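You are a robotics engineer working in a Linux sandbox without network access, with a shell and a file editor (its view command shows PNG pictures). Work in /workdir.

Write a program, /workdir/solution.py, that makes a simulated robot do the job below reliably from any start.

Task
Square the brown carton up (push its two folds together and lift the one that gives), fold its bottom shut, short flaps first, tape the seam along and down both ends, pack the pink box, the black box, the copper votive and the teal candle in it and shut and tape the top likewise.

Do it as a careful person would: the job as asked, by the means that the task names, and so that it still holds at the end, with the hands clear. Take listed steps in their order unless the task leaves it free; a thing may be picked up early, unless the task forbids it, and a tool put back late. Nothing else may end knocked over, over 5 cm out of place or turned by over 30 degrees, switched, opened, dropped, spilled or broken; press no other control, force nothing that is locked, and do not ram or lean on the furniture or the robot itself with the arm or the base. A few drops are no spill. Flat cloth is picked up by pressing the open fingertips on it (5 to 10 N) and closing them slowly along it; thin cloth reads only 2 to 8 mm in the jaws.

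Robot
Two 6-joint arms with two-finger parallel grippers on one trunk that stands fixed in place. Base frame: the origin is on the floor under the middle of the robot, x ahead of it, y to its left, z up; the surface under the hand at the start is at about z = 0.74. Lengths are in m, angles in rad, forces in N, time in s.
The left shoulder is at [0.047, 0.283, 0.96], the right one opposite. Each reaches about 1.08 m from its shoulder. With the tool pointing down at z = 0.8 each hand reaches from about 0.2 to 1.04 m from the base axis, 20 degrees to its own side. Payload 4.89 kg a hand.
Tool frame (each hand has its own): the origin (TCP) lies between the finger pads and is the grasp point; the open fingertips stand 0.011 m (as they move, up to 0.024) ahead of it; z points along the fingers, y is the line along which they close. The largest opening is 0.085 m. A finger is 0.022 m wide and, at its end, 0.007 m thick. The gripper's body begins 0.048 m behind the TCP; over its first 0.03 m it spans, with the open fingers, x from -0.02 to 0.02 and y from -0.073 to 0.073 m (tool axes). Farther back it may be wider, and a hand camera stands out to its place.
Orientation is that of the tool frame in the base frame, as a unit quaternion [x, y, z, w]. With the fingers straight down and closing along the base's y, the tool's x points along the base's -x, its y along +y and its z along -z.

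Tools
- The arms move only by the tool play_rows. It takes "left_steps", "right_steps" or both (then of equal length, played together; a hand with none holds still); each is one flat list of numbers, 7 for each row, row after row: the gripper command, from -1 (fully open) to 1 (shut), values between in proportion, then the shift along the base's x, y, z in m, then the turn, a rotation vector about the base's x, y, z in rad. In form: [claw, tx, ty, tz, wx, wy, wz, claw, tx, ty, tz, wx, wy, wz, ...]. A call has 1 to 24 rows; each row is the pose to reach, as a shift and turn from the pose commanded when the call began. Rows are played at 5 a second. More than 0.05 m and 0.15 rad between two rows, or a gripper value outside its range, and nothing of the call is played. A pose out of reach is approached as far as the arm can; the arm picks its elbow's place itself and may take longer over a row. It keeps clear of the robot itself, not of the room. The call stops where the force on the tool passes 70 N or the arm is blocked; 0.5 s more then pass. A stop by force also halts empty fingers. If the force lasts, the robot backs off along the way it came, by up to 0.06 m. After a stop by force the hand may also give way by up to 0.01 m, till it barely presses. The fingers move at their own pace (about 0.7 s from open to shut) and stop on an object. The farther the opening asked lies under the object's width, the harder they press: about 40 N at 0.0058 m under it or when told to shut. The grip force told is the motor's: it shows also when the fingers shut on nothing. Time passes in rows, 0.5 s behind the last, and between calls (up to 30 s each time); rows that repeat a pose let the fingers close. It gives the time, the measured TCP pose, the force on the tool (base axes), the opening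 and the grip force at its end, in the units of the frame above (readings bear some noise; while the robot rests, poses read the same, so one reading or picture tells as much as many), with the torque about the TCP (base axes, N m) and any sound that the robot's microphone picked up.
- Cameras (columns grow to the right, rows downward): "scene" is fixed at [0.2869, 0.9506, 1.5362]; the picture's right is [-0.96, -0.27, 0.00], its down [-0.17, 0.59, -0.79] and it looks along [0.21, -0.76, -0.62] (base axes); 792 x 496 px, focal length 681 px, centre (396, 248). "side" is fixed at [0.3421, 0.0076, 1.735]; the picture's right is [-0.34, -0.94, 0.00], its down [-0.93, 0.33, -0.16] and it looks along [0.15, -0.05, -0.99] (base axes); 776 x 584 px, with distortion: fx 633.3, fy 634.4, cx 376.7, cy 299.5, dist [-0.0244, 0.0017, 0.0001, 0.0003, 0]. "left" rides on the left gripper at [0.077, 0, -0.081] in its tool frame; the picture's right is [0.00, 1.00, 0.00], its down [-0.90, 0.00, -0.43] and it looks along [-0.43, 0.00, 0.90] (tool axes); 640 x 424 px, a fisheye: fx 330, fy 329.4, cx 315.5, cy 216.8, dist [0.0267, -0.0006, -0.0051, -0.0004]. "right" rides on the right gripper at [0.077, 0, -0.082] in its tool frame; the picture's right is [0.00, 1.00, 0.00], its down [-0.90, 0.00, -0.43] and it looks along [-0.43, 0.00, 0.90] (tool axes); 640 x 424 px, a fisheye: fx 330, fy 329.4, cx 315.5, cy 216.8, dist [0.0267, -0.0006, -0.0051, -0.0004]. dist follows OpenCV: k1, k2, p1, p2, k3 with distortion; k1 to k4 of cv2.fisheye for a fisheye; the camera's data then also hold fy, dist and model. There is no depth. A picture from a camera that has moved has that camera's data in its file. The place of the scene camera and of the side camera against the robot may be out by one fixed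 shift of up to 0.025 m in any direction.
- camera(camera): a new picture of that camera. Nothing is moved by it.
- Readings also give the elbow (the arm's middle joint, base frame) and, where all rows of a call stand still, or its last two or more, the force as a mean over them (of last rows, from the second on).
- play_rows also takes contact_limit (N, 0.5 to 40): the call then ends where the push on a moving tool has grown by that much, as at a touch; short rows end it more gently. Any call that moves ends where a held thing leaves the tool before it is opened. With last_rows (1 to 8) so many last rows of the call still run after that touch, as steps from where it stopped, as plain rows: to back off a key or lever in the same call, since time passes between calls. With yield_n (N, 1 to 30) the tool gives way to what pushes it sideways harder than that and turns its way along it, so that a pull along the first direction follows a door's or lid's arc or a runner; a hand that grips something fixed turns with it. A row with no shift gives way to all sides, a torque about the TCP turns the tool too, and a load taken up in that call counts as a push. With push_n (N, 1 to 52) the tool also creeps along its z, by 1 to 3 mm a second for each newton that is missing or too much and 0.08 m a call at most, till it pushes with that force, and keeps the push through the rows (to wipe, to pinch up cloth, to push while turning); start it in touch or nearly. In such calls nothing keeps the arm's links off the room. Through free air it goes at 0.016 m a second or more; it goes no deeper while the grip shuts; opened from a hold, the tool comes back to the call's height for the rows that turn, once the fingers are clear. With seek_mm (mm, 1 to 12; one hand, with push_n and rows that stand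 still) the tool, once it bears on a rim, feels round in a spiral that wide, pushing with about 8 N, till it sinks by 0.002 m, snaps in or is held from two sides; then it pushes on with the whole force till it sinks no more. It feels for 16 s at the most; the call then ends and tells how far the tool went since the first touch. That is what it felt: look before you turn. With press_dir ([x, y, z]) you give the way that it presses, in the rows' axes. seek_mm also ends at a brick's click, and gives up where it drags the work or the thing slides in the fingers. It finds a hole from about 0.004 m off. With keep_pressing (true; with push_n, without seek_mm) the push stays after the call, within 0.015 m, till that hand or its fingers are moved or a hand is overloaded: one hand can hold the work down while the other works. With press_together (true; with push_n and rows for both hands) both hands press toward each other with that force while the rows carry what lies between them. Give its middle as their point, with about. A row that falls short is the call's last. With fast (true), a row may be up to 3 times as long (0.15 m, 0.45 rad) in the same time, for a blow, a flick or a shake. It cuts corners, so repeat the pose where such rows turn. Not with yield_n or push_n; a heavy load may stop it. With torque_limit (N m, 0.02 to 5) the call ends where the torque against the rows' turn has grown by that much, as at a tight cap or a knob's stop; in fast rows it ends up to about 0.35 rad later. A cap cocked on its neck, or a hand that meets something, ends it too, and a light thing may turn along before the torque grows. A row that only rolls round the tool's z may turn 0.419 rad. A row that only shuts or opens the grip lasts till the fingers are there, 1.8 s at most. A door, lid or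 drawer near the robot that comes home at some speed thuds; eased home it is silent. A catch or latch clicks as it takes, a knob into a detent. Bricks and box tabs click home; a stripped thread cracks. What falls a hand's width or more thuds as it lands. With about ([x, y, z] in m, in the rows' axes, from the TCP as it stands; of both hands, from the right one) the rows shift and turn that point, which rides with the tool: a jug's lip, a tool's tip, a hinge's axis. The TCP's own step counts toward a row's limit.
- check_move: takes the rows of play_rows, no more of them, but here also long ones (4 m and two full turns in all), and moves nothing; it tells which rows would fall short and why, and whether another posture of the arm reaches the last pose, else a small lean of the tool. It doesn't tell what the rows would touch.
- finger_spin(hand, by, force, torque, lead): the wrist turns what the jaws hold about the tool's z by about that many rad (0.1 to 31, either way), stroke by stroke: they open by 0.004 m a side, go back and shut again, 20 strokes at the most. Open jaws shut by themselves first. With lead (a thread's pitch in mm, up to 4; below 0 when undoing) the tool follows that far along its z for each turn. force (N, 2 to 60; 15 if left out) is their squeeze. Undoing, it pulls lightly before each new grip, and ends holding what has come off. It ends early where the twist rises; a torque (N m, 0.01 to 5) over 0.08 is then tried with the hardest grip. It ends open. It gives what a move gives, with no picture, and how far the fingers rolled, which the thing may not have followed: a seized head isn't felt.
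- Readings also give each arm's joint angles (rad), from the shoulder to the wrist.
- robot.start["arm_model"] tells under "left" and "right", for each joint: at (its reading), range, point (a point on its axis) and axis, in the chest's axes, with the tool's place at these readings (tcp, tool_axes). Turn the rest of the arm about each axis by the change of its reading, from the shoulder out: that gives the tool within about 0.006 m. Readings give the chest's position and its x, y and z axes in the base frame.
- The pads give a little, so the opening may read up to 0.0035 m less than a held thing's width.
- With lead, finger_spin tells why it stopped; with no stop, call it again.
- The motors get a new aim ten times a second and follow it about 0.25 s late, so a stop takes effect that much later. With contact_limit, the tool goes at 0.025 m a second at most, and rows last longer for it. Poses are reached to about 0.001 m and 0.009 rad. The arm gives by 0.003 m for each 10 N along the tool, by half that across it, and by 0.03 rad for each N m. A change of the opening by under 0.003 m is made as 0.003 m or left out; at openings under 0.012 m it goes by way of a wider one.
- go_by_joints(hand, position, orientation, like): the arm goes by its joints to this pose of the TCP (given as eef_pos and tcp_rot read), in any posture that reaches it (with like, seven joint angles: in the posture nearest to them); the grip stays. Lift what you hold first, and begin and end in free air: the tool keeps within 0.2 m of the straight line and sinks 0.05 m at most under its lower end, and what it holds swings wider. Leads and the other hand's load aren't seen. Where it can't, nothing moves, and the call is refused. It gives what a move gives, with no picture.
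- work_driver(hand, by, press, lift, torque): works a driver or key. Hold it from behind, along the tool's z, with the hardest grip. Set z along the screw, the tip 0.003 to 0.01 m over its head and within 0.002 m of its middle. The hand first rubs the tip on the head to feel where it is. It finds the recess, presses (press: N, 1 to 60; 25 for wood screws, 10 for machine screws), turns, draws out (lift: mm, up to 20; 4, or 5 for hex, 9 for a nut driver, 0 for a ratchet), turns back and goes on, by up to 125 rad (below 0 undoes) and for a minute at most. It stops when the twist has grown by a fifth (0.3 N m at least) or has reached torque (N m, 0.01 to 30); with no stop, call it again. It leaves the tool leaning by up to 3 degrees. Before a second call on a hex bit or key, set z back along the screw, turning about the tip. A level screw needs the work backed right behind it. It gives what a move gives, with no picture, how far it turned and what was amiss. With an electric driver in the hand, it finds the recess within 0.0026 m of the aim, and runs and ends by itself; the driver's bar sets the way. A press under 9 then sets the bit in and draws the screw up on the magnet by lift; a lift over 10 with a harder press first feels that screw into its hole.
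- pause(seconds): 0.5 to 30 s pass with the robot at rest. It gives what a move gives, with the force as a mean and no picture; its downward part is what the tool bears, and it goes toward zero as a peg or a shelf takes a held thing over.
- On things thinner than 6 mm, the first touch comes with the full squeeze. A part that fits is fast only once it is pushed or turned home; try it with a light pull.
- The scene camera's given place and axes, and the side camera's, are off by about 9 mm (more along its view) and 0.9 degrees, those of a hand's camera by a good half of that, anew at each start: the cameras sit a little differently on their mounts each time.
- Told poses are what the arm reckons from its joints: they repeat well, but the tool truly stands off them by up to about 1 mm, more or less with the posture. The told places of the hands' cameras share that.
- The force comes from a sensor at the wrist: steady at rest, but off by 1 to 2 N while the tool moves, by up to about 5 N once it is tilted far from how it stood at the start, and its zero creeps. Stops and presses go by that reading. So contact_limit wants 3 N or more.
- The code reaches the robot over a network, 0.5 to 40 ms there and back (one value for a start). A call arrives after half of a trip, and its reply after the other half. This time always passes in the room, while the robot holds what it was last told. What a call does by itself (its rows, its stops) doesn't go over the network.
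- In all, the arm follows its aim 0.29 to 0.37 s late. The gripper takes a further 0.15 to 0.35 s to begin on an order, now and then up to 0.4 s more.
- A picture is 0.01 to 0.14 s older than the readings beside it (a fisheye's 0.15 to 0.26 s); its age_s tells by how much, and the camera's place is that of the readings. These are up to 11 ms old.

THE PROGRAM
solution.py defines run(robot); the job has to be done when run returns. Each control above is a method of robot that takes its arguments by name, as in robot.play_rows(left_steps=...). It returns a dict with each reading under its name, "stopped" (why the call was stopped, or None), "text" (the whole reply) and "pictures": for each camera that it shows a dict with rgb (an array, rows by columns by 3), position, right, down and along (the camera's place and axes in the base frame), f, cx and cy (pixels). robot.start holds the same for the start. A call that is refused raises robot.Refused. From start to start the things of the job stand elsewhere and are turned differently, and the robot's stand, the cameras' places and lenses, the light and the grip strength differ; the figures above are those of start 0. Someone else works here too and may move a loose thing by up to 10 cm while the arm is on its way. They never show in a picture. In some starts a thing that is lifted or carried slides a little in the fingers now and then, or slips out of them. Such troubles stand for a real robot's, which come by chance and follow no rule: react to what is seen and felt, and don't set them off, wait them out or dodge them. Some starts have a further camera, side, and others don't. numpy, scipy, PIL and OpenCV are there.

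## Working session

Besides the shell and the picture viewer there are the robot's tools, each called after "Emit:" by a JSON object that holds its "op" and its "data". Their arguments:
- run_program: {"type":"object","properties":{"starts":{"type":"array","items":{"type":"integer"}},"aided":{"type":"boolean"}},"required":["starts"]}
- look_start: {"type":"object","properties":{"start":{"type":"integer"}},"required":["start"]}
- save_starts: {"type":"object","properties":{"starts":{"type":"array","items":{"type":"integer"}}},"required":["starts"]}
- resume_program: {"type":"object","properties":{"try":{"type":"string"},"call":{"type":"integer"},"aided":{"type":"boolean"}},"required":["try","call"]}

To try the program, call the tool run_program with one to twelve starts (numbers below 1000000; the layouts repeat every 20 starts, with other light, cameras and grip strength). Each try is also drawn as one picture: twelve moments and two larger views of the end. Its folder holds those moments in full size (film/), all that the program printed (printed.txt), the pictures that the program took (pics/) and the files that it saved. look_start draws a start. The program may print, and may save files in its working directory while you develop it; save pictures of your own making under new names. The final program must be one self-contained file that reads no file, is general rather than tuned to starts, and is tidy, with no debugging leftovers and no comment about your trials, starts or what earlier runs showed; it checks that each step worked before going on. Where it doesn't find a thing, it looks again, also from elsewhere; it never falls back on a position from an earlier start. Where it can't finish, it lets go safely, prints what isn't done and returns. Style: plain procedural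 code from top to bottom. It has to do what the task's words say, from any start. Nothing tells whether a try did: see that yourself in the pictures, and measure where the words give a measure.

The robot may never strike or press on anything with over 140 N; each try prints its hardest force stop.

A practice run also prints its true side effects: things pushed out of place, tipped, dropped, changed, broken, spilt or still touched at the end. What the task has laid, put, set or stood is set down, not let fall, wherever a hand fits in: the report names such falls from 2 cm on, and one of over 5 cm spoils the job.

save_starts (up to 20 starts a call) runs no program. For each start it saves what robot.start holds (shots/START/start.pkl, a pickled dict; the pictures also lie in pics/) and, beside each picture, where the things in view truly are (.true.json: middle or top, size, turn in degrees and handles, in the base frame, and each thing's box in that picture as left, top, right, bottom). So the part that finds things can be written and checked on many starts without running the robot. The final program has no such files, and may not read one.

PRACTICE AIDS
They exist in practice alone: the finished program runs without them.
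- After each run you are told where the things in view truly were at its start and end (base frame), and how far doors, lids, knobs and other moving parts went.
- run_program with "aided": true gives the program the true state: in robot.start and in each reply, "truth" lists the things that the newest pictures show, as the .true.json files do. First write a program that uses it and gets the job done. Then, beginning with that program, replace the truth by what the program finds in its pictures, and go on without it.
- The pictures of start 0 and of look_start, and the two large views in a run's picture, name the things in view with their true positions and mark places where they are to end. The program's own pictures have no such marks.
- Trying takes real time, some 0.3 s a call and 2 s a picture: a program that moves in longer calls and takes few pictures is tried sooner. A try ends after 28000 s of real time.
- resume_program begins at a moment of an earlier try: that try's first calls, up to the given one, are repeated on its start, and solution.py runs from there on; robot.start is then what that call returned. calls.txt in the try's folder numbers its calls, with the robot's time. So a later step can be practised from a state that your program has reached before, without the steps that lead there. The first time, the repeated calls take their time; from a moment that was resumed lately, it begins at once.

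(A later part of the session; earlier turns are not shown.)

```bash
cd /workdir && sed -n "/===== 5/,/===== 6/p" runs/056_start131/log.txt | grep -v "File\|^    [a-z~^]\|pic.*right" | sed 's/; the commanded.*//; s/, approached.*//' | cut -c1-150;  sed -n "/===== 4/,/===== 5/p" runs/056_start131/log.txt | grep "bottom s\|pic.*left" | tail -5 | cut -c1-150
```

```text
 414.1 ===== 5 turn it upright
 419.0    . l[634, 310, 1055] F[-0.7, -0.4, -0.8] o60 r[580, -119, 1009] F[-0.1, 0.3, 0.7] o60 
 423.1    . l[427, 111, 934] F[-0.5, -0.5, -1.8] o60 r[445, -158, 934] F[-0.4, -0.1, 0.8] o60 
 424.9    . l[428, 93, 874] F[-1.2, -1.0, -1.5] o60 r[444, -140, 874] F[-0.8, 0.2, 1.5] o60 
 426.6    . l[429, 81, 874] F[-1.3, 5.3, -2.1] o60 r[444, -128, 874] F[-1.2, -5.7, 0.7] o60 
 431.2    . l[482, 84, 910] F[-1.0, 5.1, -1.9] o60 r[482, -124, 909] F[0.7, -6.7, -1.8] o61 
 433.3    . l[481, 84, 854] F[-0.1, 4.2, 1.6] o61 r[482, -124, 854] F[0.0, -7.0, -0.7] o61 
 435.4    . l[481, 133, 934] F[-1.6, -0.3, -1.8] o60 r[481, -173, 934] F[0.1, 0.1, -1.9] o60 
 439.6    . l[396, 107, 1114] F[-0.6, -0.1, -0.7] o60 r[422, -154, 1069] F[1.0, 0.1, -1.1] o60 
 443.5    . l[376, 90, 1128] F[0.1, -0.3, -0.1] o60 r[377, -129, 1128] F[0.2, 0.5, 0.9] o60 
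 443.5   pic 33 left TRUE [0.479, 0.062, 0.849] -90.0 92 bbf=90 btf=1 bw=92 fbf=90 ftf=1 lbf=89 ltf=0 rbf=89 rtf=0 rw=87
 443.5 bottom shut [ 0.459  0.051 -0.582  0.147 90.    90.093 90.    90.   ] 0.24 0.276
 443.5 on end [ 0.443 -0.019  0.455  5.723 90.    89.77  90.    90.   ] 0.485 0.518
 448.9    . l[477, 235, 1103] F[0.0, -0.4, -0.5] o60 r[535, -222, 1158] F[-0.1, 0.1, 1.6] o60 
 452.9    . l[465, 116, 913] F[-1.0, -0.3, -1.4] o60 r[467, -154, 913] F[-0.4, -0.4, 0.3] o60 
 454.8    . l[465, 98, 852] F[-1.2, -1.0, -1.4] o60 r[468, -135, 853] F[-0.3, 0.0, 0.9] o60 
 456.4    . l[466, 86, 852] F[-2.3, 6.7, -1.9] o61g2 r[468, -123, 854] F[1.6, -6.7, 1.3] o61 
 461.0    . l[444, 85, 882] F[-3.0, 6.9, 0.1] o61g3 r[446, -124, 882] F[3.1, -8.2, -4.3] o61g3 
 463.2    . l[444, 85, 811] F[-2.8, 5.8, 0.3] o61g2 r[444, -124, 811] F[2.5, -7.1, -3.7] o61g2 
 465.3    . l[444, 133, 891] F[-1.4, -0.3, -1.5] o60 r[444, -172, 892] F[0.5, -0.9, -3.0] o60 
 469.6    . l[391, 109, 1082] F[-0.9, -0.6, -0.7] o60 r[414, -157, 1038] F[-0.1, 0.2, 0.1] o60 
 473.5    . l[377, 91, 1128] F[-0.4, -0.5, -0.1] o60 r[378, -130, 1129] F[0.0, 0.6, 0.4] o60 
 473.5   pic 35 left TRUE [0.44, 0.062, 0.792] -2.0 90 bbf=90 btf=1 bw=92 fbf=90 ftf=1 lbf=89 ltf=0 lw=87 rtf=0 rw=87
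 473.5 on end [ 0.426 -0.017  0.011 -5.703 90.    84.299 90.    90.   ] 0.385 0.522
 473.5 open [ 0.441 -0.02  -1.528 -1.843  2.919  2.561 12.664  2.927] 0.207 0.548
 478.8    . l[509, 108, 1096] F[-0.9, -0.3, -1.8] o60 r[463, -129, 1038] F[-0.5, 0.6, 1.1] o60 
 482.2    . l[449, 118, 913] F[-0.8, -0.8, -2.5] o60 r[449, -152, 913] F[-0.5, 0.0, 0.2] o60 
 484.1    . l[449, 100, 853] F[-0.9, -0.4, -1.7] o60 r[449, -134, 853] F[-0.8, 0.7, 1.0] o60 
 485.7    . l[450, 87, 853] F[-1.4, 6.4, -1.2] o60 r[450, -122, 853] F[-0.2, -6.9, 0.8] o60 
 490.2    . l[444, 84, 883] F[-1.7, 3.9, -1.2] o60 r[444, -125, 882] F[1.0, -5.3, -3.1] o60 
 492.4    . l[444, 83, 812] F[-0.4, 4.4, 1.0] o60 r[445, -125, 812] F[1.7, -6.3, 1.7] o61g2 
 494.5    . l[445, 132, 891] F[-1.0, -0.4, -1.5] o60 r[444, -173, 891] F[0.2, -0.8, -1.8] o60 
 498.9    . l[392, 108, 1082] F[-0.2, -0.6, -0.5] o60 r[415, -157, 1036] F[0.9, -0.7, -0.5] o60 
 502.7    . l[377, 90, 1128] F[0.0, -0.3, -0.5] o60 r[377, -130, 1129] F[0.2, 0.0, 1.0] o60 
 502.7   pic 37 left TRUE [0.378, 0.06, 0.848] -88.0 88 bbf=90 btf=1 bw=92 fbf=90 ftf=1 lbf=89 ltf=0 lw=87 rbf=89 rw=87
 502.7 on end [ 0.422 -0.025  1.284 -1.771 90.    89.944 90.    89.81 ] 0.454 0.504
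 502.7 open [  0.455  -0.003 -41.113  -6.888  -3.827   0.664  -4.742  -6.195] 0.167 0.206
 508.5    . l[458, 59, 1093] F[-1.2, -1.3, -2.2] o60 r[494, -145, 1174] F[-0.5, 0.0, 0.7] o60 
 512.4    . l[442, 111, 912] F[-1.3, -0.7, -1.3] o60 r[448, -159, 913] F[-0.2, 0.1, 1.0] o60 
 514.2    . l[442, 92, 853] F[-0.9, -0.5, -1.0] o60 r[447, -142, 852] F[-1.0, 0.3, 1.0] o60 
 515.9    . l[443, 80, 853] F[-0.8, 5.2, -1.5] o60 r[446, -129, 852] F[-1.0, -6.1, 1.5] o60 
 520.4    . l[445, 84, 882] F[-1.3, 5.1, -2.0] o60 r[444, -125, 882] F[-0.3, -7.0, -1.5] o60 
 522.6    . l[444, 84, 811] F[-0.7, 3.9, -2.1] o60 r[443, -124, 810] F[-0.2, -5.7, -1.6] o60 
 524.7    . l[444, 133, 891] F[-1.2, -0.2, -2.1] o60 r[444, -173, 891] F[0.9, -0.9, -2.3] o60 
 529.1    . l[392, 109, 1082] F[-0.3, -0.9, -0.9] o60 r[414, -157, 1037] F[1.1, 0.1, -0.4] o60 
 532.9    . l[377, 90, 1129] F[-0.2, -0.6, -0.2] o60 r[377, -129, 1128] F[0.2, 0.0, 0.1] o60 
 532.9   pic 39 left TRUE [0.439, 0.061, 0.871] -178.0 90 bbf=90 btf=1 bw=92 fbf=90 ftf=1 lbf=89 lw=87 rbf=89 rtf=0 rw=87
 532.9 on end [ 0.427 -0.021  2.194 -5.523 90.    86.58  90.    90.   ] 0.304 0.27
 532.9 open [  0.439   0.025 -23.81  -14.857   4.665   1.662   0.55  -11.579] 0.201 0.236
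 536.3    . l[278, 24, 1196] F[0.1, -0.9, -0.5] o60 r[244, -133, 1164] F[0.1, 0.2, 1.4] o60 
 536.3   pic 41 left TRUE [0.439, 0.061, 0.871] -178.0 90 bbf=90 btf=1 bw=92 fbf=90 ftf=1 lbf=89 lw=87 rbf=89 rtf=0 rw=87
 536.3 on end [ 0.424 -0.029 -3.351 11.618 90.    81.127 90.    90.043] 0.387 0.322
 536.3 open [ 0.441 -0.019  2.963  2.466  4.874  1.102 -3.704 -5.633] 0.305 0.374
 540.8    . l[440, 173, 1241] F[-0.3, -1.3, 0.0] o60 r[440, -211, 1241] F[0.6, 0.0, 0.8] o60 
 540.8   pic 43 left TRUE [0.439, 0.061, 0.871] -178.0 90 bbf=90 bw=92 fbf=90 lbf=89 lw=87 rbf=89 rw=87
 540.8 on end [ 0.451 -0.026 -2.764 17.284 90.    89.974 90.    90.124] 0.343 0.396
 540.8 open [ 0.438 -0.02   1.765  2.539  0.707  3.456  1.046 -8.867] 0.306 0.455
 540.8 ===== 6 spread its top flaps
 374.4   pic 26 left TRUE [0.439, 0.065, 0.871] -175.0 90 bbf=90 btf=1 bw=92 fbf=90 lbf=89 lw=87 rbf=89 rtf=0 rw=87
 387.8   pic 27 left TRUE [0.437, 0.06, 0.871] -176.0 90 bbf=90 btf=1 bw=92 fbf=90 lbf=89 lw=87 rbf=89 rtf=0 rw=87
 400.1   pic 28 left TRUE [0.437, 0.06, 0.871] -176.0 90 bbf=90 btf=1 bw=92 fbf=90 ftf=1 lbf=89 lw=87 rbf=89 rtf=0 rw=87
 400.1 bottom shut [ 0.44  -0.023  3.863  2.656 90.    90.    90.001 90.   ] 0.399 0.549
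 400.1 bottom sprung [ 0.44  -0.023  3.82   2.592 56.833 45.061 79.964 45.049] 0.31 0.536
```

```bash
cd /workdir && wc -l src/* && cat src/p0_base.py src/p1_arm.py
```

```text
  196 src/p0_base.py
  200 src/p1_arm.py
  110 src/p2_see.py
  244 src/p3_fit.py
  165 src/p4_moves.py
  206 src/p5_find.py
  274 src/p6_plan.py
  566 src/p7_job.py
   40 src/p9_run.py
   79 src/x_dev.py
 2080 total
"""Set up a flat carton, tape its bottom, pack four goods in it and tape its top, with two arms."""
import itertools

import cv2
import numpy as np
from scipy.ndimage import uniform_filter
from scipy.optimize import least_squares
from scipy.spatial import ConvexHull
from scipy.spatial.transform import Rotation

X, Y, Z = np.eye(3)
HANDS = ('left', 'right')
SIDE = {'left': 1, 'right': -1}
WIDE = 0.085
TABLE = 0.74

# What the program knows: the last readings, what it has commanded, and where things are.
W = {}


class Stuck(Exception):
    """A step did not work and cannot be made good."""


# ---------------------------------------------------------------- poses

inv = np.linalg.inv
norm = np.linalg.norm


def vec(*values):
    return np.array(values[0] if len(values) == 1 else values, float)


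def unit(v):
    return vec(v) / np.maximum(norm(v, axis=-1, keepdims=True), 1e-12)


def sin(degrees):
    return np.sin(np.radians(degrees))


def cos(degrees):
    return np.cos(np.radians(degrees))


def pose(place, axes=np.eye(3)):
    T = np.eye(4)
    T[:3, :3], T[:3, 3] = axes, place
    return T


def shift(*way):
    return pose(vec(*way))


def up(height):
    return shift(0, 0, height)


def turn(axis, degrees, point=(0, 0, 0)):
    R = Rotation.from_rotvec(unit(axis) * np.radians(degrees)).as_matrix()
    return pose(vec(point) - R @ vec(point), R)


def flat_pose(x, y, yaw):
    """A frame on the table top."""
    return shift(x, y, TABLE) @ turn(Z, yaw)


def heading(T):
    return np.degrees(np.arctan2(T[1, 0], T[0, 0]))


def wrap(degrees, period=360):
    return (degrees + period / 2) % period - period / 2


def apply(T, points):
    return vec(points) @ T[:3, :3].T + T[:3, 3]


def tool(place, z, x):
    z = unit(z)
    x = unit(x - z * (x @ z))
    return pose(place, np.c_[x, np.cross(z, x), z])


def tip_ahead(opening):
    """How far the fingertips stand ahead of the TCP."""
    return np.sqrt(0.057 ** 2 - (opening / 2 - 0.005) ** 2) - 0.0325


def tip(place, z, x, opening=0.0):
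    """The tool pose that has the middle between the fingertips at this place."""
    return tool(vec(place) - unit(z) * tip_ahead(opening), z, x)


def lean(degrees, toward):
    """The way the fingers point when the hand leans over from the vertical."""
    return -Z * cos(degrees) - unit(toward) * sin(degrees)


def between(T0, T1):
    return T1[:3, 3] - T0[:3, 3], Rotation.from_matrix(T1[:3, :3] @ T0[:3, :3].T).as_rotvec()


def blend(T0, T1, share):
    way, spin = between(T0, T1)
    return pose(T0[:3, 3] + share * way, Rotation.from_rotvec(share * spin).as_matrix() @ T0[:3, :3])


# ---------------------------------------------------------------- talking to the robot

def note(reply, settle=()):
    """Keep the readings; for the hands in settle, further moves count from where they truly are."""
    if 'left_eef_pos' in reply:
        W['reply'] = {key: value for key, value in reply.items() if key != 'pictures'}
        for hand in HANDS:
            W['at'][hand] = pose(reply[hand + '_eef_pos'], Rotation.from_quat(reply[hand + '_tcp_rot']).as_matrix())
            if hand in settle:
                W['aim'][hand] = W['at'][hand]


def force(hand):
    return vec(W['reply'][hand + '_contact_force'])


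def opening(hand):
    return W['reply'][hand + '_opening']


def grip_force(hand):
    return W['reply'][hand + '_finger_force']


def gripping(hand):
    return grip_force(hand) > 2 and opening(hand) > 0.0008


def heard(sound):
    return ' '.join(W['heard']).count(sound)


def play(rows, **options):
    """Play one pose a row for each hand given. Returns why the robot stopped, or None."""
    total = len(next(iter(rows.values())))
    done = 0
    while done < total:
        count = int(np.ceil((total - done) / np.ceil((total - done) / 24)))
        steps = {}
        for hand, poses in rows.items():
            claw = float(np.clip(1 - 2 * W['grip'][hand] / WIDE, -1, 1))
            steps[hand + '_steps'] = [float(value) for T in poses[done:done + count]
                                      for value in (claw, *np.concatenate(between(W['aim'][hand], T)))]
        reply = W['robot'].play_rows(**steps, **options)
        done += count
        W['aim'].update({hand: poses[done - 1] for hand, poses in rows.items()})
        stop = reply['stopped'] or ('out of reach' if 'hand out of reach' in reply['text'] else None)
        note(reply, HANDS if reply['stopped'] else rows if stop else ())
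        W['heard'] += [line for line in reply['text'].split('\n') if line.startswith('heard')]
        for hand in W['load']:
            W['lost'] = W['at'][hand] if gripping(hand) or stop else W['lost']
        if stop and 'held thing left' in stop and all(gripping(hand) for hand in W['load'] if hand in stop.split(':')[0]):
            row = done - count + int(stop.split()[3]) - 1
            return move(**{hand: poses[row:] for hand, poses in rows.items()}, step=0.049, **options)
        if stop:
            return stop
    return None


def move(left=None, right=None, step=0.04, hold=0, **options):
    """Go straight from pose to pose, both hands in step. Returns why the robot stopped, or None."""
    paths = {hand: [path] if np.ndim(path) == 2 else list(path)
             for hand, path in zip(HANDS, (left, right)) if path is not None}
    length = max(map(len, paths.values()))
    paths = {hand: [W['aim'][hand]] + path + path[-1:] * (length - len(path)) for hand, path in paths.items()}
    rows = {hand: [] for hand in paths}
    for i in range(length):
        legs = [between(path[i], path[i + 1]) for path in paths.values()]
        count = int(max(max(norm(way) / step, norm(spin) / 0.145) for way, spin in legs) - 1e-6) + 1
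        for hand, path in paths.items():
            rows[hand] += [blend(path[i], path[i + 1], (k + 1) / count) for k in range(count)]
    return play({hand: poses + poses[-1:] * hold for hand, poses in rows.items()}, **options)


def must(stop, doing):
    if stop:
        raise Stuck('%s: %s' % (doing, stop))


def grip(hold=3, **openings):
    W['grip'].update(openings)
    return move(**{hand: W['aim'][hand] for hand in openings}, hold=hold)


# ---------------------------------------------------------------- the arms and the room they need

UPPER_ARM, FOREARM, WRIST_OFFSET, WRIST_LINK, HAND_LENGTH = 0.425, 0.392, 0.134, 0.1, 0.242


def skeleton(hand, q):
    """The tool poses, and balls round the arm's links, for joint angles q[..., 6]."""
    side, base = SIDE[hand], W['base'][hand]
    pan, shoulder, elbow, wrist, swivel, roll = np.moveaxis(q, -1, 0)[..., None]
    out = np.cos(pan) * X - side * np.sin(pan) * Y
    inward = -np.sin(pan) * X - side * np.cos(pan) * Y
    upper, fore, back = (np.sin(a) * out + np.cos(a) * Z for a in (shoulder, shoulder + elbow, shoulder + elbow - wrist))
    link = side * np.cross(back, inward)
    z = np.cos(swivel) * inward - np.sin(swivel) * back
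    x = side * np.sin(roll) * np.cross(z, link) - np.cos(roll) * link
    p_elbow = base + UPPER_ARM * upper
    p_wrist = p_elbow + FOREARM * fore
    p_link = p_wrist + WRIST_OFFSET * inward
    p_hand = p_link + WRIST_LINK * link
    T = np.zeros(q.shape[:-1] + (4, 4))
    T[..., :3, :], T[..., 3, 3] = np.stack([x, np.cross(z, x), z, p_hand + HAND_LENGTH * z], -1), 1
    balls = [base + 0.138 * inward + k * UPPER_ARM * upper for k in np.linspace(0, 1, 7)]
    balls += [p_elbow + 0.07 * inward, p_elbow + 0.01 * inward]
    balls += [p_elbow + 0.007 * inward + k * FOREARM * fore for k in np.linspace(1 / 7, 1, 7)]
    balls += [p_wrist - 0.02 * inward, p_wrist + 0.06 * inward, p_link - 0.02 * link, p_link + 0.04 * link]
    balls += [p_hand + k * z for k in (-0.02, 0.03, 0.08)]
    return T, np.stack(balls, -2)


ARM_RADII = vec([0.088, 0.08, 0.08, 0.085, 0.09, 0.095, 0.104, 0.062, 0.06] + [0.044] * 7 + [0.046] * 4 + [0.046, 0.043, 0.043])


def solve_joints(hand, T):
    """Joint angles for tool poses T[..., 4, 4], with the elbow up; nan where the arm is too short."""
    side = SIDE[hand]
    x, z = T[..., :3, 0], T[..., :3, 2]
    d = T[..., :3, 3] - HAND_LENGTH * z - W['base'][hand]
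    with np.errstate(invalid='ignore'):
        radius = np.sqrt(d[..., 0] ** 2 + d[..., 1] ** 2 - WRIST_OFFSET ** 2)
        pan = -side * np.arctan2(d[..., 1], d[..., 0]) - np.arctan2(WRIST_OFFSET, radius)
        out = np.cos(pan)[..., None] * X - side * np.sin(pan)[..., None] * Y
        inward = -np.sin(pan)[..., None] * X - side * np.cos(pan)[..., None] * Y
        swivel = np.arccos(np.sum(z * inward, -1))
        pitch = np.arctan2(-np.sum(z * out, -1), -z[..., 2])
        link = np.cos(pitch)[..., None] * out - np.sin(pitch)[..., None] * Z
        a, b = radius - WRIST_LINK * np.cos(pitch), d[..., 2] + WRIST_LINK * np.sin(pitch)
        elbow = np.arccos((a * a + b * b - UPPER_ARM ** 2 - FOREARM ** 2) / (2 * UPPER_ARM * FOREARM))
    shoulder = np.arctan2(a, b) - np.arctan2(FOREARM * np.sin(elbow), UPPER_ARM + FOREARM * np.cos(elbow))
    roll = np.arctan2(side * np.sum(x * np.cross(z, link), -1), -np.sum(x * link, -1))
    return np.stack([pan, shoulder, elbow, shoulder + elbow - pitch, swivel, roll], -1)


def hand_balls(gap):
    """Balls (x, y, z, radius) round the gripper and its camera, in the tool frame."""
    end, half = tip_ahead(gap), gap / 2
    finger = [(x, half + 0.0035, end - 0.004, 0.005) for x in (-0.007, 0.007)]
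    finger += [(x, half + 0.007, end - 0.018, 0.009) for x in (-0.004, 0.004)]
    joint, knuckle = vec(0, half + 0.019, end - 0.059, 0.014), vec(0, 0.049 + min(gap / 7, 0.008), -0.07 - 0.28 * gap, 0.014)
    finger += [(0, half + 0.007, end - 0.036, 0.013), (0, half / 2 + 0.012, -0.055, 0.02), joint, (joint + knuckle) / 2, knuckle]
    body = [(0, 0, -0.085, 0.034), (0, 0, -0.12, 0.04), (-0.032, 0, -0.105, 0.027), (0.075, 0, -0.097, 0.027), (0.045, 0, -0.108, 0.024)]
    return vec(body + finger + [(x, -y, z, r) for x, y, z, r in finger])


def block(T, size):
    """An obstacle, as the six planes of a box that stands on the origin of frame T."""
    normals = np.r_[T[:3, :3].T, -T[:3, :3].T]
    reach = vec(size[0] / 2, size[1] / 2, size[2], size[0] / 2, size[1] / 2, 0)
    return np.c_[normals, -normals @ T[:3, 3] - reach]


def ball_gap(balls, obstacles):
    """How far balls[..., n, 4] stay from the nearest obstacle."""
    gap = np.full(balls.shape[:-2], np.inf)
    for planes in obstacles:
        outside = (balls[..., :3] @ planes[:, :3].T + planes[:, 3]).max(-1)
        gap = np.minimum(gap, (outside - balls[..., 3]).min(-1))
    return gap


def pair_gap(a, b):
    squares = (np.sum(a[..., :3] ** 2, -1)[..., :, None] + np.sum(b[..., :3] ** 2, -1)[..., None, :]
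               - 2 * a[..., :3] @ np.swapaxes(b[..., :3], -1, -2))
    return (np.sqrt(np.abs(squares)) - a[..., :, None, 3] - b[..., None, :, 3]).min((-1, -2))


def carried(T, balls):
    """Balls that ride with the poses T[..., 4, 4]."""
    centres = balls[:, :3] @ np.swapaxes(T[..., :3, :3], -1, -2) + T[..., None, :3, 3]
    return np.concatenate([centres, np.broadcast_to(balls[:, 3:], centres.shape[:-1] + (1,))], -1)


def arm_balls(hand, q, gap, load=None):
    T, centres = skeleton(hand, q)
    arm = np.concatenate([centres, np.broadcast_to(ARM_RADII[:, None], centres.shape[:-1] + (1,))], -1)
    return np.concatenate([arm, carried(T, hand_balls(gap) if load is None else np.r_[hand_balls(gap), load])], -2)


def arm_room(hand, q, balls, obstacles):
    """The least room that an arm has to obstacles, to itself, to its joints' limits and to a wrist right over the shoulder."""
    low, high = W['limits'][hand]
    bend = q[..., 1] + q[..., 2]
    radius = UPPER_ARM * np.sin(q[..., 1]) + FOREARM * np.sin(bend) + WRIST_LINK * np.cos(bend - q[..., 3])
    slack = np.minimum(np.minimum(q - low, high - q).min(-1) * 0.3, radius - 0.1)
    own = np.minimum(pair_gap(balls[..., :5, :], balls[..., 18:, :]), pair_gap(balls[..., 9:17, :], balls[..., 23:, :]) + 0.015)
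    table = (balls[..., 2] - balls[..., 3]).min(-1) - TABLE + 0.025
    return np.nan_to_num(np.min([slack, own, table, ball_gap(balls, obstacles)], 0), nan=-1)


def room(q, obstacles, gaps, loads=None, only=None):
    """The least room that the arms (or only one of them) have at joint angles q[hand][..., 6]."""
    balls = {hand: arm_balls(hand, q[hand], gaps[hand], (loads or {}).get(hand)) for hand in q}
    least = [arm_room(hand, q[hand], balls[hand], obstacles) for hand in q if only in (None, hand)]
    if len(q) == 2:
        least.append(np.nan_to_num(pair_gap(balls['left'], balls['right']), nan=-1))
    return np.min(np.broadcast_arrays(*least), 0)


def obstacles(*but):
    return [planes for name, planes in W['blocks'].items() if name not in but]


def joint_route(start, goal, blocks, gaps, moving):
    """Corner points (12 angles each) of a short way between two postures that keeps clear of everything."""
    only = None if moving.all() else HANDS[int(moving[6])]

    def judge(corners):
        share = np.linspace(0, 1, 15)[:, None]
        q = (corners[:, :-1, None] * (1 - share) + corners[:, 1:, None] * share).reshape(len(corners), -1, 12)
        free = room({'left': q[..., :6], 'right': q[..., 6:]}, blocks, gaps, W['load'], only)
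        near = np.minimum(free[:, :1] + 0.05 * np.abs(q - start).max(-1), free[:, -1:] + 0.05 * np.abs(q - goal).max(-1))
        lack = np.maximum(np.minimum(0.04, near - 0.003) - free, 0).max(1)
        return np.abs(np.diff(corners, axis=1)).max(-1).sum(-1) + 150 * lack, lack

    best = np.linspace(start, goal, 4)
    cost, lack = (value[0] for value in judge(best[None]))
    dice = np.random.default_rng(0)
    spread = moving * np.tile([0.3, 0.25, 0.25, 0.35, 0.35, 0.4], 2)
    for attempt in range(16):
        if lack < (0.002 if attempt < 4 else 0.012):
            break
        corners = np.repeat(best[None], 60, 0)
        if attempt % 4 == 0:
            share = np.repeat(np.sort(dice.choice([0, 0.3, 0.7, 1], (60, 2, 2)), 1), 6, 2)
            corners[:, 1:3] = start + share * (goal - start)
            corners[:, 1:3, [1, 7]] -= moving[[1, 7]] * dice.uniform(0, 0.4, (60, 1, 2))
        corners[:, 1:3] += dice.normal(size=(60, 2, 12)) * spread * dice.uniform(0, 1, (60, 1, 1)) ** 2
        costs, lacks = judge(corners)
        if costs.min() < cost:
            best, cost, lack = corners[costs.argmin()], costs.min(), lacks[costs.argmin()]
    if lack > 0.028:
        raise Stuck('no free way for the arms')
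    return best


def travel(left=None, right=None, but=(), **openings):
    """Take the hands through free air to these poses, round whatever stands in the way."""
    goals = {hand: T for hand, T in zip(HANDS, (left, right)) if T is not None}
    gaps = {hand: max(opening(hand), openings.get(hand + '_gap', 0)) for hand in HANDS}
    W['grip'].update({key[:-4]: value for key, value in openings.items()})
    for _ in range(3):
        start = np.concatenate([solve_joints(hand, W['aim'][hand]) for hand in HANDS])
        goal = np.concatenate([solve_joints(hand, goals.get(hand, W['aim'][hand])) for hand in HANDS])
        if np.isnan(goal + start).any():
            raise Stuck('a pose is out of reach')
        moving = np.abs(goal - start).reshape(2, 6).max(1) > 0.01
        corners = joint_route(start, goal, obstacles(*but), gaps, np.repeat(moving, 6)) if moving.any() else [start, goal]
        fine = np.concatenate([np.linspace(a, b, 80) for a, b in zip(corners, corners[1:])])
        poses = {hand: skeleton(hand, fine[:, 6 * i:6 * i + 6])[0] for i, hand in enumerate(HANDS) if hand in goals}
        effort = [np.abs(np.diff(fine, axis=0)).max(1) / 0.16]
        for T in poses.values():
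            effort.append(norm(np.diff(T[:, :3, 3], axis=0), axis=1) / 0.042)
            effort.append(norm(np.diff(T[:, :3, :3], axis=0), axis=(1, 2)) / np.sqrt(2) / 0.125)
        spent = np.r_[0, np.cumsum(np.max(effort, 0))]
        picks = np.searchsorted(spent, np.linspace(0, spent[-1], int(spent[-1]) + 2)[1:-1])
        stop = move(**{hand: [*T[picks], goals[hand]] for hand, T in poses.items()}, step=0.049, hold=2)
        if not stop:
            note(W['reply'], goals)
            return
        if 'held thing left' in stop:
            break
    must(stop, 'on the way')


def start_up(robot):
    W.update(robot=robot, at={}, aim={}, grip={}, load={}, heard=[], lost=np.eye(4), base={}, limits={}, mount={}, askew={}, things={})
    note(robot.start, HANDS)
    for hand in HANDS:
        model = robot.start['arm_model'][hand]
        W['grip'][hand] = opening(hand)
        W['base'][hand] = vec(robot.start['chest position']) + model['point'][0]
        W['mount'][hand] = inv(W['at'][hand]) @ camera_pose(robot.start['pictures'][hand])
        W['askew'][hand] = np.eye(4)
        W['limits'][hand] = np.delete(model['range'], 2, 0).T
        W['limits'][hand][:, 4] = np.radians([12, 168])
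        W['limits'][hand][0, 1:3] = np.radians([-55, 15])
        W['limits'][hand][1, 2] = np.radians(160.5)
    W['blocks'] = {'bench': block(up(0.7), (0.35, 1.3, 0.1)), 'mast': block(shift(-0.08, 0, 0.7), (0.01, 0.01, 1.2)),
                   'head': block(shift(-0.02, 0, 1.49), (0.16, 0.18, 0.17))}
```

```bash
cd /workdir && cat src/p2_see.py src/p3_fit.py
```

```text
# ---------------------------------------------------------------- the hand cameras

def camera_pose(picture):
    axes = np.c_[picture['right'], picture['down'], picture['along']]
    return pose(picture['position'], Rotation.from_matrix(axes).as_matrix())


def viewpoint(hand, eye, target, toward):
    """The tool pose from which the hand's camera looks at target, with its picture's foot toward that side."""
    along = unit(vec(target) - eye)
    down = unit(toward - along * (toward @ along))
    return pose(eye, np.c_[np.cross(down, along), down, along]) @ inv(W['mount'][hand])


def fisheye(view, angle):
    return angle * np.polyval([*view['dist'][::-1], 1], angle * angle)


def project(view, points):
    local = apply(inv(view['told'] @ W['askew'][view['hand']]), points)
    radius = np.hypot(local[..., 0], local[..., 1]) + 1e-9
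    scale = fisheye(view, np.minimum(np.arctan2(radius, local[..., 2]), 1.5)) / radius
    return local[..., :2] * scale[..., None] * view['focal'] + view['centre']


def rays(view, pixels):
    """The directions of these pixels in the camera's own frame."""
    offset = (pixels - view['centre']) / view['focal']
    radius = norm(offset, axis=-1, keepdims=True) + 1e-9
    angle = np.interp(radius, fisheye(view, np.linspace(0, 1.5, 400)), np.linspace(0, 1.5, 400))
    return np.concatenate([offset / radius * np.sin(angle), np.cos(angle)], -1)


def sample(image, pixels):
    """The image's values at these pixels; nan outside it."""
    rows = pixels.reshape(-1, pixels.shape[-2], 2).astype(np.float32)
    values = [cv2.remap(image, rows[i:i + 30000], None, cv2.INTER_LINEAR, borderValue=[np.nan] * 4)
              for i in range(0, len(rows), 30000)]
    return np.concatenate(values).reshape(pixels.shape[:-1] + image.shape[2:])


def make_view(hand, picture):
    """A picture with its colours balanced on the grey table, and nan where the robot is in the way."""
    view = {'hand': hand, 'told': camera_pose(picture), 'dist': picture['dist'], 'raw': picture['rgb'],
            'focal': vec(picture['f'], picture['fy']), 'centre': vec(picture['cx'], picture['cy'])}
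    hidden = (cv2.blur(picture['rgb'].max(2), (5, 5)) < 3).astype(np.uint8)
    for other in HANDS:
        for ball in arm_balls(other, solve_joints(other, W['at'][other]), opening(other)):
            local = apply(inv(view['told']), ball[:3])
            if local[2] > max(ball[3], 0.2 * norm(local)):
                size = 1.15 * np.arcsin(ball[3] / norm(local)) * picture['f'] + 14
                cv2.circle(hidden, project(view, ball[:3]).astype(int), int(size), 1, -1)
    colours = cv2.GaussianBlur(picture['rgb'].astype(np.float32), (0, 0), 0.6) + 1
    colours[hidden > 0] = np.nan
    seen = colours[::3, ::3].reshape(-1, 3)
    seen = seen[(seen[:, 1] > 70) & (seen.max(1) < 235)]
    tints = np.log(seen / seen[:, 1:2])
    tint = np.zeros(3)
    for width in (0.2, 0.12, 0.08, 0.05):
        near = norm(tints - tint, axis=1) < width
        tint = np.median(tints[near], 0) if near.sum() > 200 else tint
    level = np.median(seen[near, 1]) if near.sum() > 200 else 140
    view['colours'] = (colours / np.exp(tint) / level).astype(np.float32)
    return view


def look(hand):
    reply = W['robot'].camera(camera=hand)
    note(reply)
    return make_view(hand, reply['pictures'][hand])


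def calibrate(views):
    """Find how each camera truly sits on its hand, from spots that several pictures show."""
    sift = cv2.SIFT_create(1500, contrastThreshold=0.02, enable_precise_upscale=True)
    spots = []
    for view in views:
        points, codes = sift.detectAndCompute(cv2.cvtColor(view['raw'], cv2.COLOR_RGB2GRAY),
                                              np.isfinite(view['colours'][..., 0]).astype(np.uint8))
        spots.append((rays(view, vec([point.pt for point in points])), codes))
    pairs = []
    for i, j in itertools.combinations(range(len(views)), 2):
        found = [(a.queryIdx, a.trainIdx) for a, b in cv2.BFMatcher().knnMatch(spots[i][1], spots[j][1], k=2)
                 if a.distance < 0.75 * b.distance]
        if found:
            first, second = np.transpose(found)
            pairs.append((i, j, spots[i][0][first], spots[j][0][second]))

    def askew(values):
        return {hand: pose(v[:3], Rotation.from_rotvec(v[3:]).as_matrix()) for hand, v in zip(HANDS, values.reshape(2, 6))}

    def misses(values):
        mounts = askew(values)
        frames = [view['told'] @ mounts[view['hand']] for view in views]
        out = []
        for i, j, a, b in pairs:
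            a, b, line = a @ frames[i][:3, :3].T, b @ frames[j][:3, :3].T, unit(frames[j][:3, 3] - frames[i][:3, 3])
            across = np.cross(a, line)
            out.append(np.sum(across * b, 1) / np.hypot(norm(across, axis=1), norm(np.cross(b, line), axis=1)))
        return np.concatenate(out) * 330

    values = np.zeros(12)
    for scale in (4, 1.5, 0.5):
        good = np.abs(misses(values)) < 4 * scale
        values = least_squares(lambda v: np.r_[misses(v)[good], v * np.tile(np.repeat([60, 30], 3), 2)], values,
                               loss='cauchy', f_scale=scale, x_scale=0.01).x
    W['askew'] = askew(values)
    return good.sum()


# ---------------------------------------------------------------- finding things by their outlines

def ramp(value, low, high):
    return np.clip((value - low) / (high - low), 0, 1)


def printed(light):
    """How much fine bright print there is about each pixel."""
    light = np.nan_to_num(light)
    return cv2.blur(cv2.morphologyEx(light, cv2.MORPH_TOPHAT, np.ones((5, 5))), (11, 11))


# How much a pixel looks like each kind of thing, from its log red/green, log blue/green and log brightness.
TONES = {
    'card': lambda r, b, l: ramp(r - b, 0.08, 0.38) * ramp(-b - 0.5 * r, -0.06, 0.03),
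    'red': lambda r, b, l: ramp(r + 0.6 * b, 0.1, 0.55) * ramp(b, 0.3, 0.1),
    'pink': lambda r, b, l: ramp(r + b, 0.03, 0.13) * ramp(b, -0.03, 0.02) * ramp(l, -0.6, -0.3),
    'teal': lambda r, b, l: ramp(-r, 0.08, 0.38) * ramp(b, 0.2, 0.1),
    'black': lambda r, b, l: np.maximum(ramp(-l, 0.15, 0.65), ramp(printed(l), 0.03, 0.1)) * ramp(np.abs(r + b / 2), 0.15, 0.07),
    'copper': lambda r, b, l: ramp(r, 0.05, 0.25) * ramp(r + b, -0.04, 0.06) * ramp(b, 0.03, -0.02) * ramp(r, 0.8, 0.65),
    'grey': lambda r, b, l: ramp(np.hypot(r, b), 0.2, 0.08) * ramp(l, -0.7, -0.35),
    'paper': lambda r, b, l: ramp(l, 0.0, 0.25) * ramp(np.abs(r - b), 0.33, 0.22),
    'any': lambda r, b, l: np.dstack([2.5 * r, 2.5 * b, l]),
}


def tone(view, kind):
    if kind not in view:
        red, green, blue = np.moveaxis(np.log(view['colours']), -1, 0)
        view[kind] = TONES[kind](red - green, blue - green, green).astype(np.float32)
    return view[kind]


def contrast(inner, outer, kind):
    return np.tanh(2 * norm(inner - outer, axis=-1)) if kind == 'any' else inner - outer


def rectangle(x0, x1, y0, y1, z):
    return vec((x0, y0, z), (x1, y0, z), (x1, y1, z), (x0, y1, z))


def disc(x, y, radius, z):
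    angles = np.arange(0, 360, 15)
    return np.c_[x + radius * cos(angles), y + radius * sin(angles), np.full(24, z)]


def prism(top, depth):
    """The faces of a solid that reaches this far down from its top face."""
    return [top] + [vec(a, b, b - depth * Z, a - depth * Z) for a, b in zip(top, np.roll(top, -1, 0))]


def outline(faces):
    """Points along the faces' edges, as weights on the faces' corners; and for each its edge's way and outward way."""
    corners = np.concatenate(faces)
    spacing = np.ptp(corners, axis=0).max() / 24
    weights, ways, outs, first = [], [], [], 0
    for face in faces:
        for i, (a, b) in enumerate(zip(face, np.roll(face, -1, 0))):
            count, way, radial = int(norm(b - a) / spacing) + 1, unit(b - a), a - face.mean(0)
            row = np.zeros((count, len(corners)))
            row[:, first + (i + 1) % len(face)] = (np.arange(count) + 0.5) / count
            row[:, first + i] = 1 - row.sum(1)
            weights.append(row)
            ways += [way] * count
            outs += [unit(radial - way * (radial @ way))] * count
        first += len(face)
    return np.concatenate(weights), vec(ways), vec(outs)


def silhouette(view, faces):
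    filled = np.zeros(view['raw'].shape[:2], np.uint8)
    for face in faces:
        border = np.linspace(face, np.roll(face, -1, 0), 6, axis=1).reshape(-1, 3)
        cv2.fillPoly(filled, [np.round(project(view, border) * 16).astype(np.int32)], 1, shift=4)
    return filled


def cover(views, faces):
    """The views without what these faces fill."""
    return [dict({key: value for key, value in view.items() if key not in TONES},
                 colours=np.where(silhouette(view, faces)[..., None], np.float32('nan'), view['colours'])) for view in views]


def rim(view, faces, points, ways, outs):
    """The points' pixels and outward normals, and which of them lie on the solid's silhouette."""
    pixels = project(view, points)
    normals = unit(project(view, points + 0.001 * ways) - pixels)[:, ::-1] * [1, -1]
    normals *= np.sign(np.sum(normals * (project(view, points + 0.001 * outs) - pixels), 1))[:, None]
    beyond = sample(silhouette(view, faces).astype(np.float32), pixels[:, None] + normals[:, None] * [[2.5], [4.5]])
    return pixels, normals, beyond.max(1) < 0.5


def grid(x, y, half_x, half_y, step):
    """Points on the table's plane round x, y."""
    xs, ys = (middle + step * np.arange(-round(half / step), round(half / step) + 1) for middle, half in ((x, half_x), (y, half_y)))
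    return np.stack(np.meshgrid(xs, ys, [TABLE]), -1).reshape(-1, 3)


def search(faces, kind, views, places, yaws, inset, near=None):
    """The x, y and yaw at which the shape is most plainly of its kind inside and not outside, and its score.

    A solid is judged by the silhouette that it shows at the pose near; flat faces need no such pose."""
    weights, ways, outs = outline(faces)
    points = weights @ np.concatenate(faces)
    places = places[:, None]
    picks = [np.arange(len(points)) for _ in views]
    if near is not None:
        placed = [apply(near, face) for face in faces]
        picks = [np.flatnonzero(rim(view, placed, apply(near, points), ways @ near[:3, :3].T, outs @ near[:3, :3].T)[2]) for view in views]

    def score(origins, axes, most):
        total, count, seen = np.zeros((3, len(origins)))
        for view, pick in zip(views, picks):
            pick = pick[np.linspace(0, len(pick) - 1, min(most, len(pick))).astype(int)]
            if len(pick):
                inner, outer = (sample(tone(view, kind), project(view, origins + (points + s * inset * outs)[pick] @ axes)) for s in (-1, 1))
                steps = contrast(inner, outer, kind)
                total += np.nansum(steps, 1)
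                count += np.isfinite(steps).sum(1) + 0.1 * len(pick)
                seen = np.maximum(seen, np.isfinite(steps).mean(1))
        return total / np.maximum(count, 1), 0.2 + 0.8 * seen

    turns = np.stack([turn(Z, yaw)[:3, :3].T for yaw in yaws])
    rough = np.stack([np.multiply(*score(places, axes, 12)) for axes in turns])
    which_yaw, which_place = np.unravel_index(np.argsort(-rough, axis=None)[:400], rough.shape)
    fine, weight = score(places[which_place], turns[which_yaw], 100)
    best = np.argmax(fine * weight)
    return vec(*places[which_place[best], 0, :2], yaws[which_yaw[best]]), fine[best]


def fit(shape, kind, views, start, trust=(), reaches=(10, 6, 3, 3), frame=flat_pose):
    """Move a shape (x, y, yaw, then the shape's own values, each known to about trust) onto its edges in the views.

    Returns the values, and the share of its visible outline that then lies on an edge."""
    def faces_at(values):
        return [apply(frame(*values[:3]), face) for face in shape(*values[3:])]

    values = vec(start)
    scale = vec(0.05, 0.05, 30, *trust)
    for reach in reaches:
        faces = faces_at(values)
        weights, ways, outs = outline(faces)
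        offsets = np.arange(-reach - 1.5, reach + 1.6, 0.5)
        middles, edges, visible = offsets[3:-3], [], 0
        for view in views:
            pixels, normals, outside = rim(view, faces, weights @ np.concatenate(faces), ways, outs)
            profile = sample(tone(view, kind), pixels[:, None] + offsets[:, None] * normals[:, None])
            drop = contrast(profile[:, :-6], profile[:, 6:], kind)
            if kind == 'any':
                outside |= weights[:, :len(faces[0])].any(1)
            outside &= np.isfinite(drop).all(1)
            drop = np.nan_to_num(drop).clip(0)
            peak = middles[(drop * (1 - 0.4 * np.abs(middles) / reach)).argmax(1)]
            drop = drop ** 2 * (np.abs(middles - peak[:, None]) < 2.1)
            found = pixels + normals * (drop @ middles / (drop.sum(1) + 1e-9))[:, None]
            good = outside & (drop.max(1) > 0.06)
            edges.append((view, weights[good], found[good], normals[good]))
            visible += outside.sum()

        def misses(trial):
            corners = np.concatenate(faces_at(trial))
            return np.concatenate([np.sum((project(view, w @ corners) - found) * normals, 1) for view, w, found, normals in edges]
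                                  + [(trial - start) / scale])

        values = least_squares(misses, values, x_scale=scale, loss='cauchy', f_scale=reach / 4, max_nfev=12).x
    return values, (np.abs(misses(values)[:-len(values)]) < 1.8).sum() / (visible + 5)


# ---------------------------------------------------------------- the things

# Half the carton's length and width between its walls' middles, the flaps' length, and the height of the
# long flaps' hinges when it stands on its open top flaps and when it stands on its shut bottom.
LONG, SHORT, FLAP, BOTTOM_UP, UPRIGHT = 0.107, 0.082, 0.081, 0.182, 0.105
LYING = pose((0.1315, 0, 0.0837), np.c_[Y, -Z, -X])

# name: (tone, length (0 if round), width, height)
GOODS = {'pink box': ('pink', 0.09, 0.048, 0.046), 'black box': ('black', 0.08, 0.045, 0.034),
         'copper votive': ('copper', 0, 0.05, 0.062), 'teal candle': ('teal', 0, 0.048, 0.066)}


def flat_shape():
    return (prism(rectangle(-0.1315, 0.1315, -0.182, 0.022, 0.012), 0.009) + prism(rectangle(-0.1315, 0.1315, 0, 0.182, 0.0035), 0.0035)
            + [rectangle(-0.128, 0.128, 0.02, 0.182, 0.009), rectangle(-0.05, 0.05, -0.186, 0.186, 0.008)])


def carton_shape(hinge, shear, *bends):
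    """The set-up carton with its upper flaps (far, left, near, right) bent inward by so many degrees."""
    skew = np.eye(3)
    skew[1, 0] = np.tan(np.radians(shear))
    faces = []
    for out, bend in zip((X, Y, -X, -Y), bends):
        along = np.cross(Z, out)
        half, width, top = (LONG, SHORT, hinge - 0.0035) if out[0] else (SHORT, LONG, hinge)
        crease, way = out * (half + 0.001) + top * Z, FLAP * (Z * cos(bend) - out * sin(bend))
        faces.append(vec([crease + s * (width + 0.001) * along - z * Z for s, z in ((-1, 0), (1, 0), (1, top), (-1, top))]) @ skew)
        faces.append(vec([crease + s * (width - 0.005) * along + k * way for s, k in ((-1, 0), (1, 0), (1, 1), (-1, 1))]) @ skew)
    return faces


def good_shape(name):
    _, length, width, height = GOODS[name]
    if length:
        return prism(rectangle(-length / 2, length / 2, -width / 2, width / 2, height), height)
    return prism(disc(0, 0, width / 2, height), 0.01)


def gun_shape():
    return [disc(0.037, 0.0095, 0.0385, 0.054)] + prism(rectangle(-0.1535, -0.027, -0.029, -0.007, 0.041), 0.024)


def leaflet_shape():
    return [vec((-0.0965, -0.21, 0.002), (0.0965, -0.21, 0.265), (0.0965, 0.21, 0.265), (-0.0965, 0.21, 0.002))]


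def table_shape():
    return [rectangle(0, 0.6, 0, 0.9, 0)]


def hull(T, points):
    """An obstacle, as the planes round these points of frame T."""
    return np.unique(ConvexHull(apply(T, points)).equations.round(6), axis=0)


def place_thing(name, T):
    """Note where a thing is, and the room that it takes."""
    if name in GOODS and not GOODS[name][1]:
        T = pose(T[:3, 3])
    W['things'][name] = T
    if name in GOODS:
        top = good_shape(name)[0] if GOODS[name][1] else disc(0, 0, GOODS[name][2] * 0.53, GOODS[name][3])[::3]
        W['blocks'][name] = hull(T, np.r_[top, top * (1, 1, 0)])
    elif name == 'gun':
        rim = (-0.155, -0.031), (-0.155, -0.005), (0.02, 0.066), (0.06, 0.066), (0.1, 0.03), (0.158, -0.04), (0.15, -0.067)
        W['blocks'][name] = hull(T, [(x, y, z) for x, y in rim for z in (0, 0.058)])
    elif name == 'leaflet':
        W['blocks'][name] = hull(T, np.r_[rectangle(-0.1, 0.1, -0.212, 0.212, 0), rectangle(0.09, 0.1, -0.212, 0.212, 0.268)])
    elif name == 'table':
        W['blocks']['lamp beside it'] = block(T @ shift(0.455, -0.28, -0.7), (0.065, 0.365, 1.015))
        W['blocks']['wall behind it'] = block(T @ shift(0.735, 0.3, -0.7), (0.2, 2, 2))
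        W['blocks']['its far end'] = hull(T, np.r_[rectangle(0, 0.6, 0.86, 1.7, 0), rectangle(0, 0.6, 1.15, 1.7, 0.35)])
    elif name == 'flat':
        W['blocks']['carton'] = block(T, (0.263, 0.372, 0.013))
```

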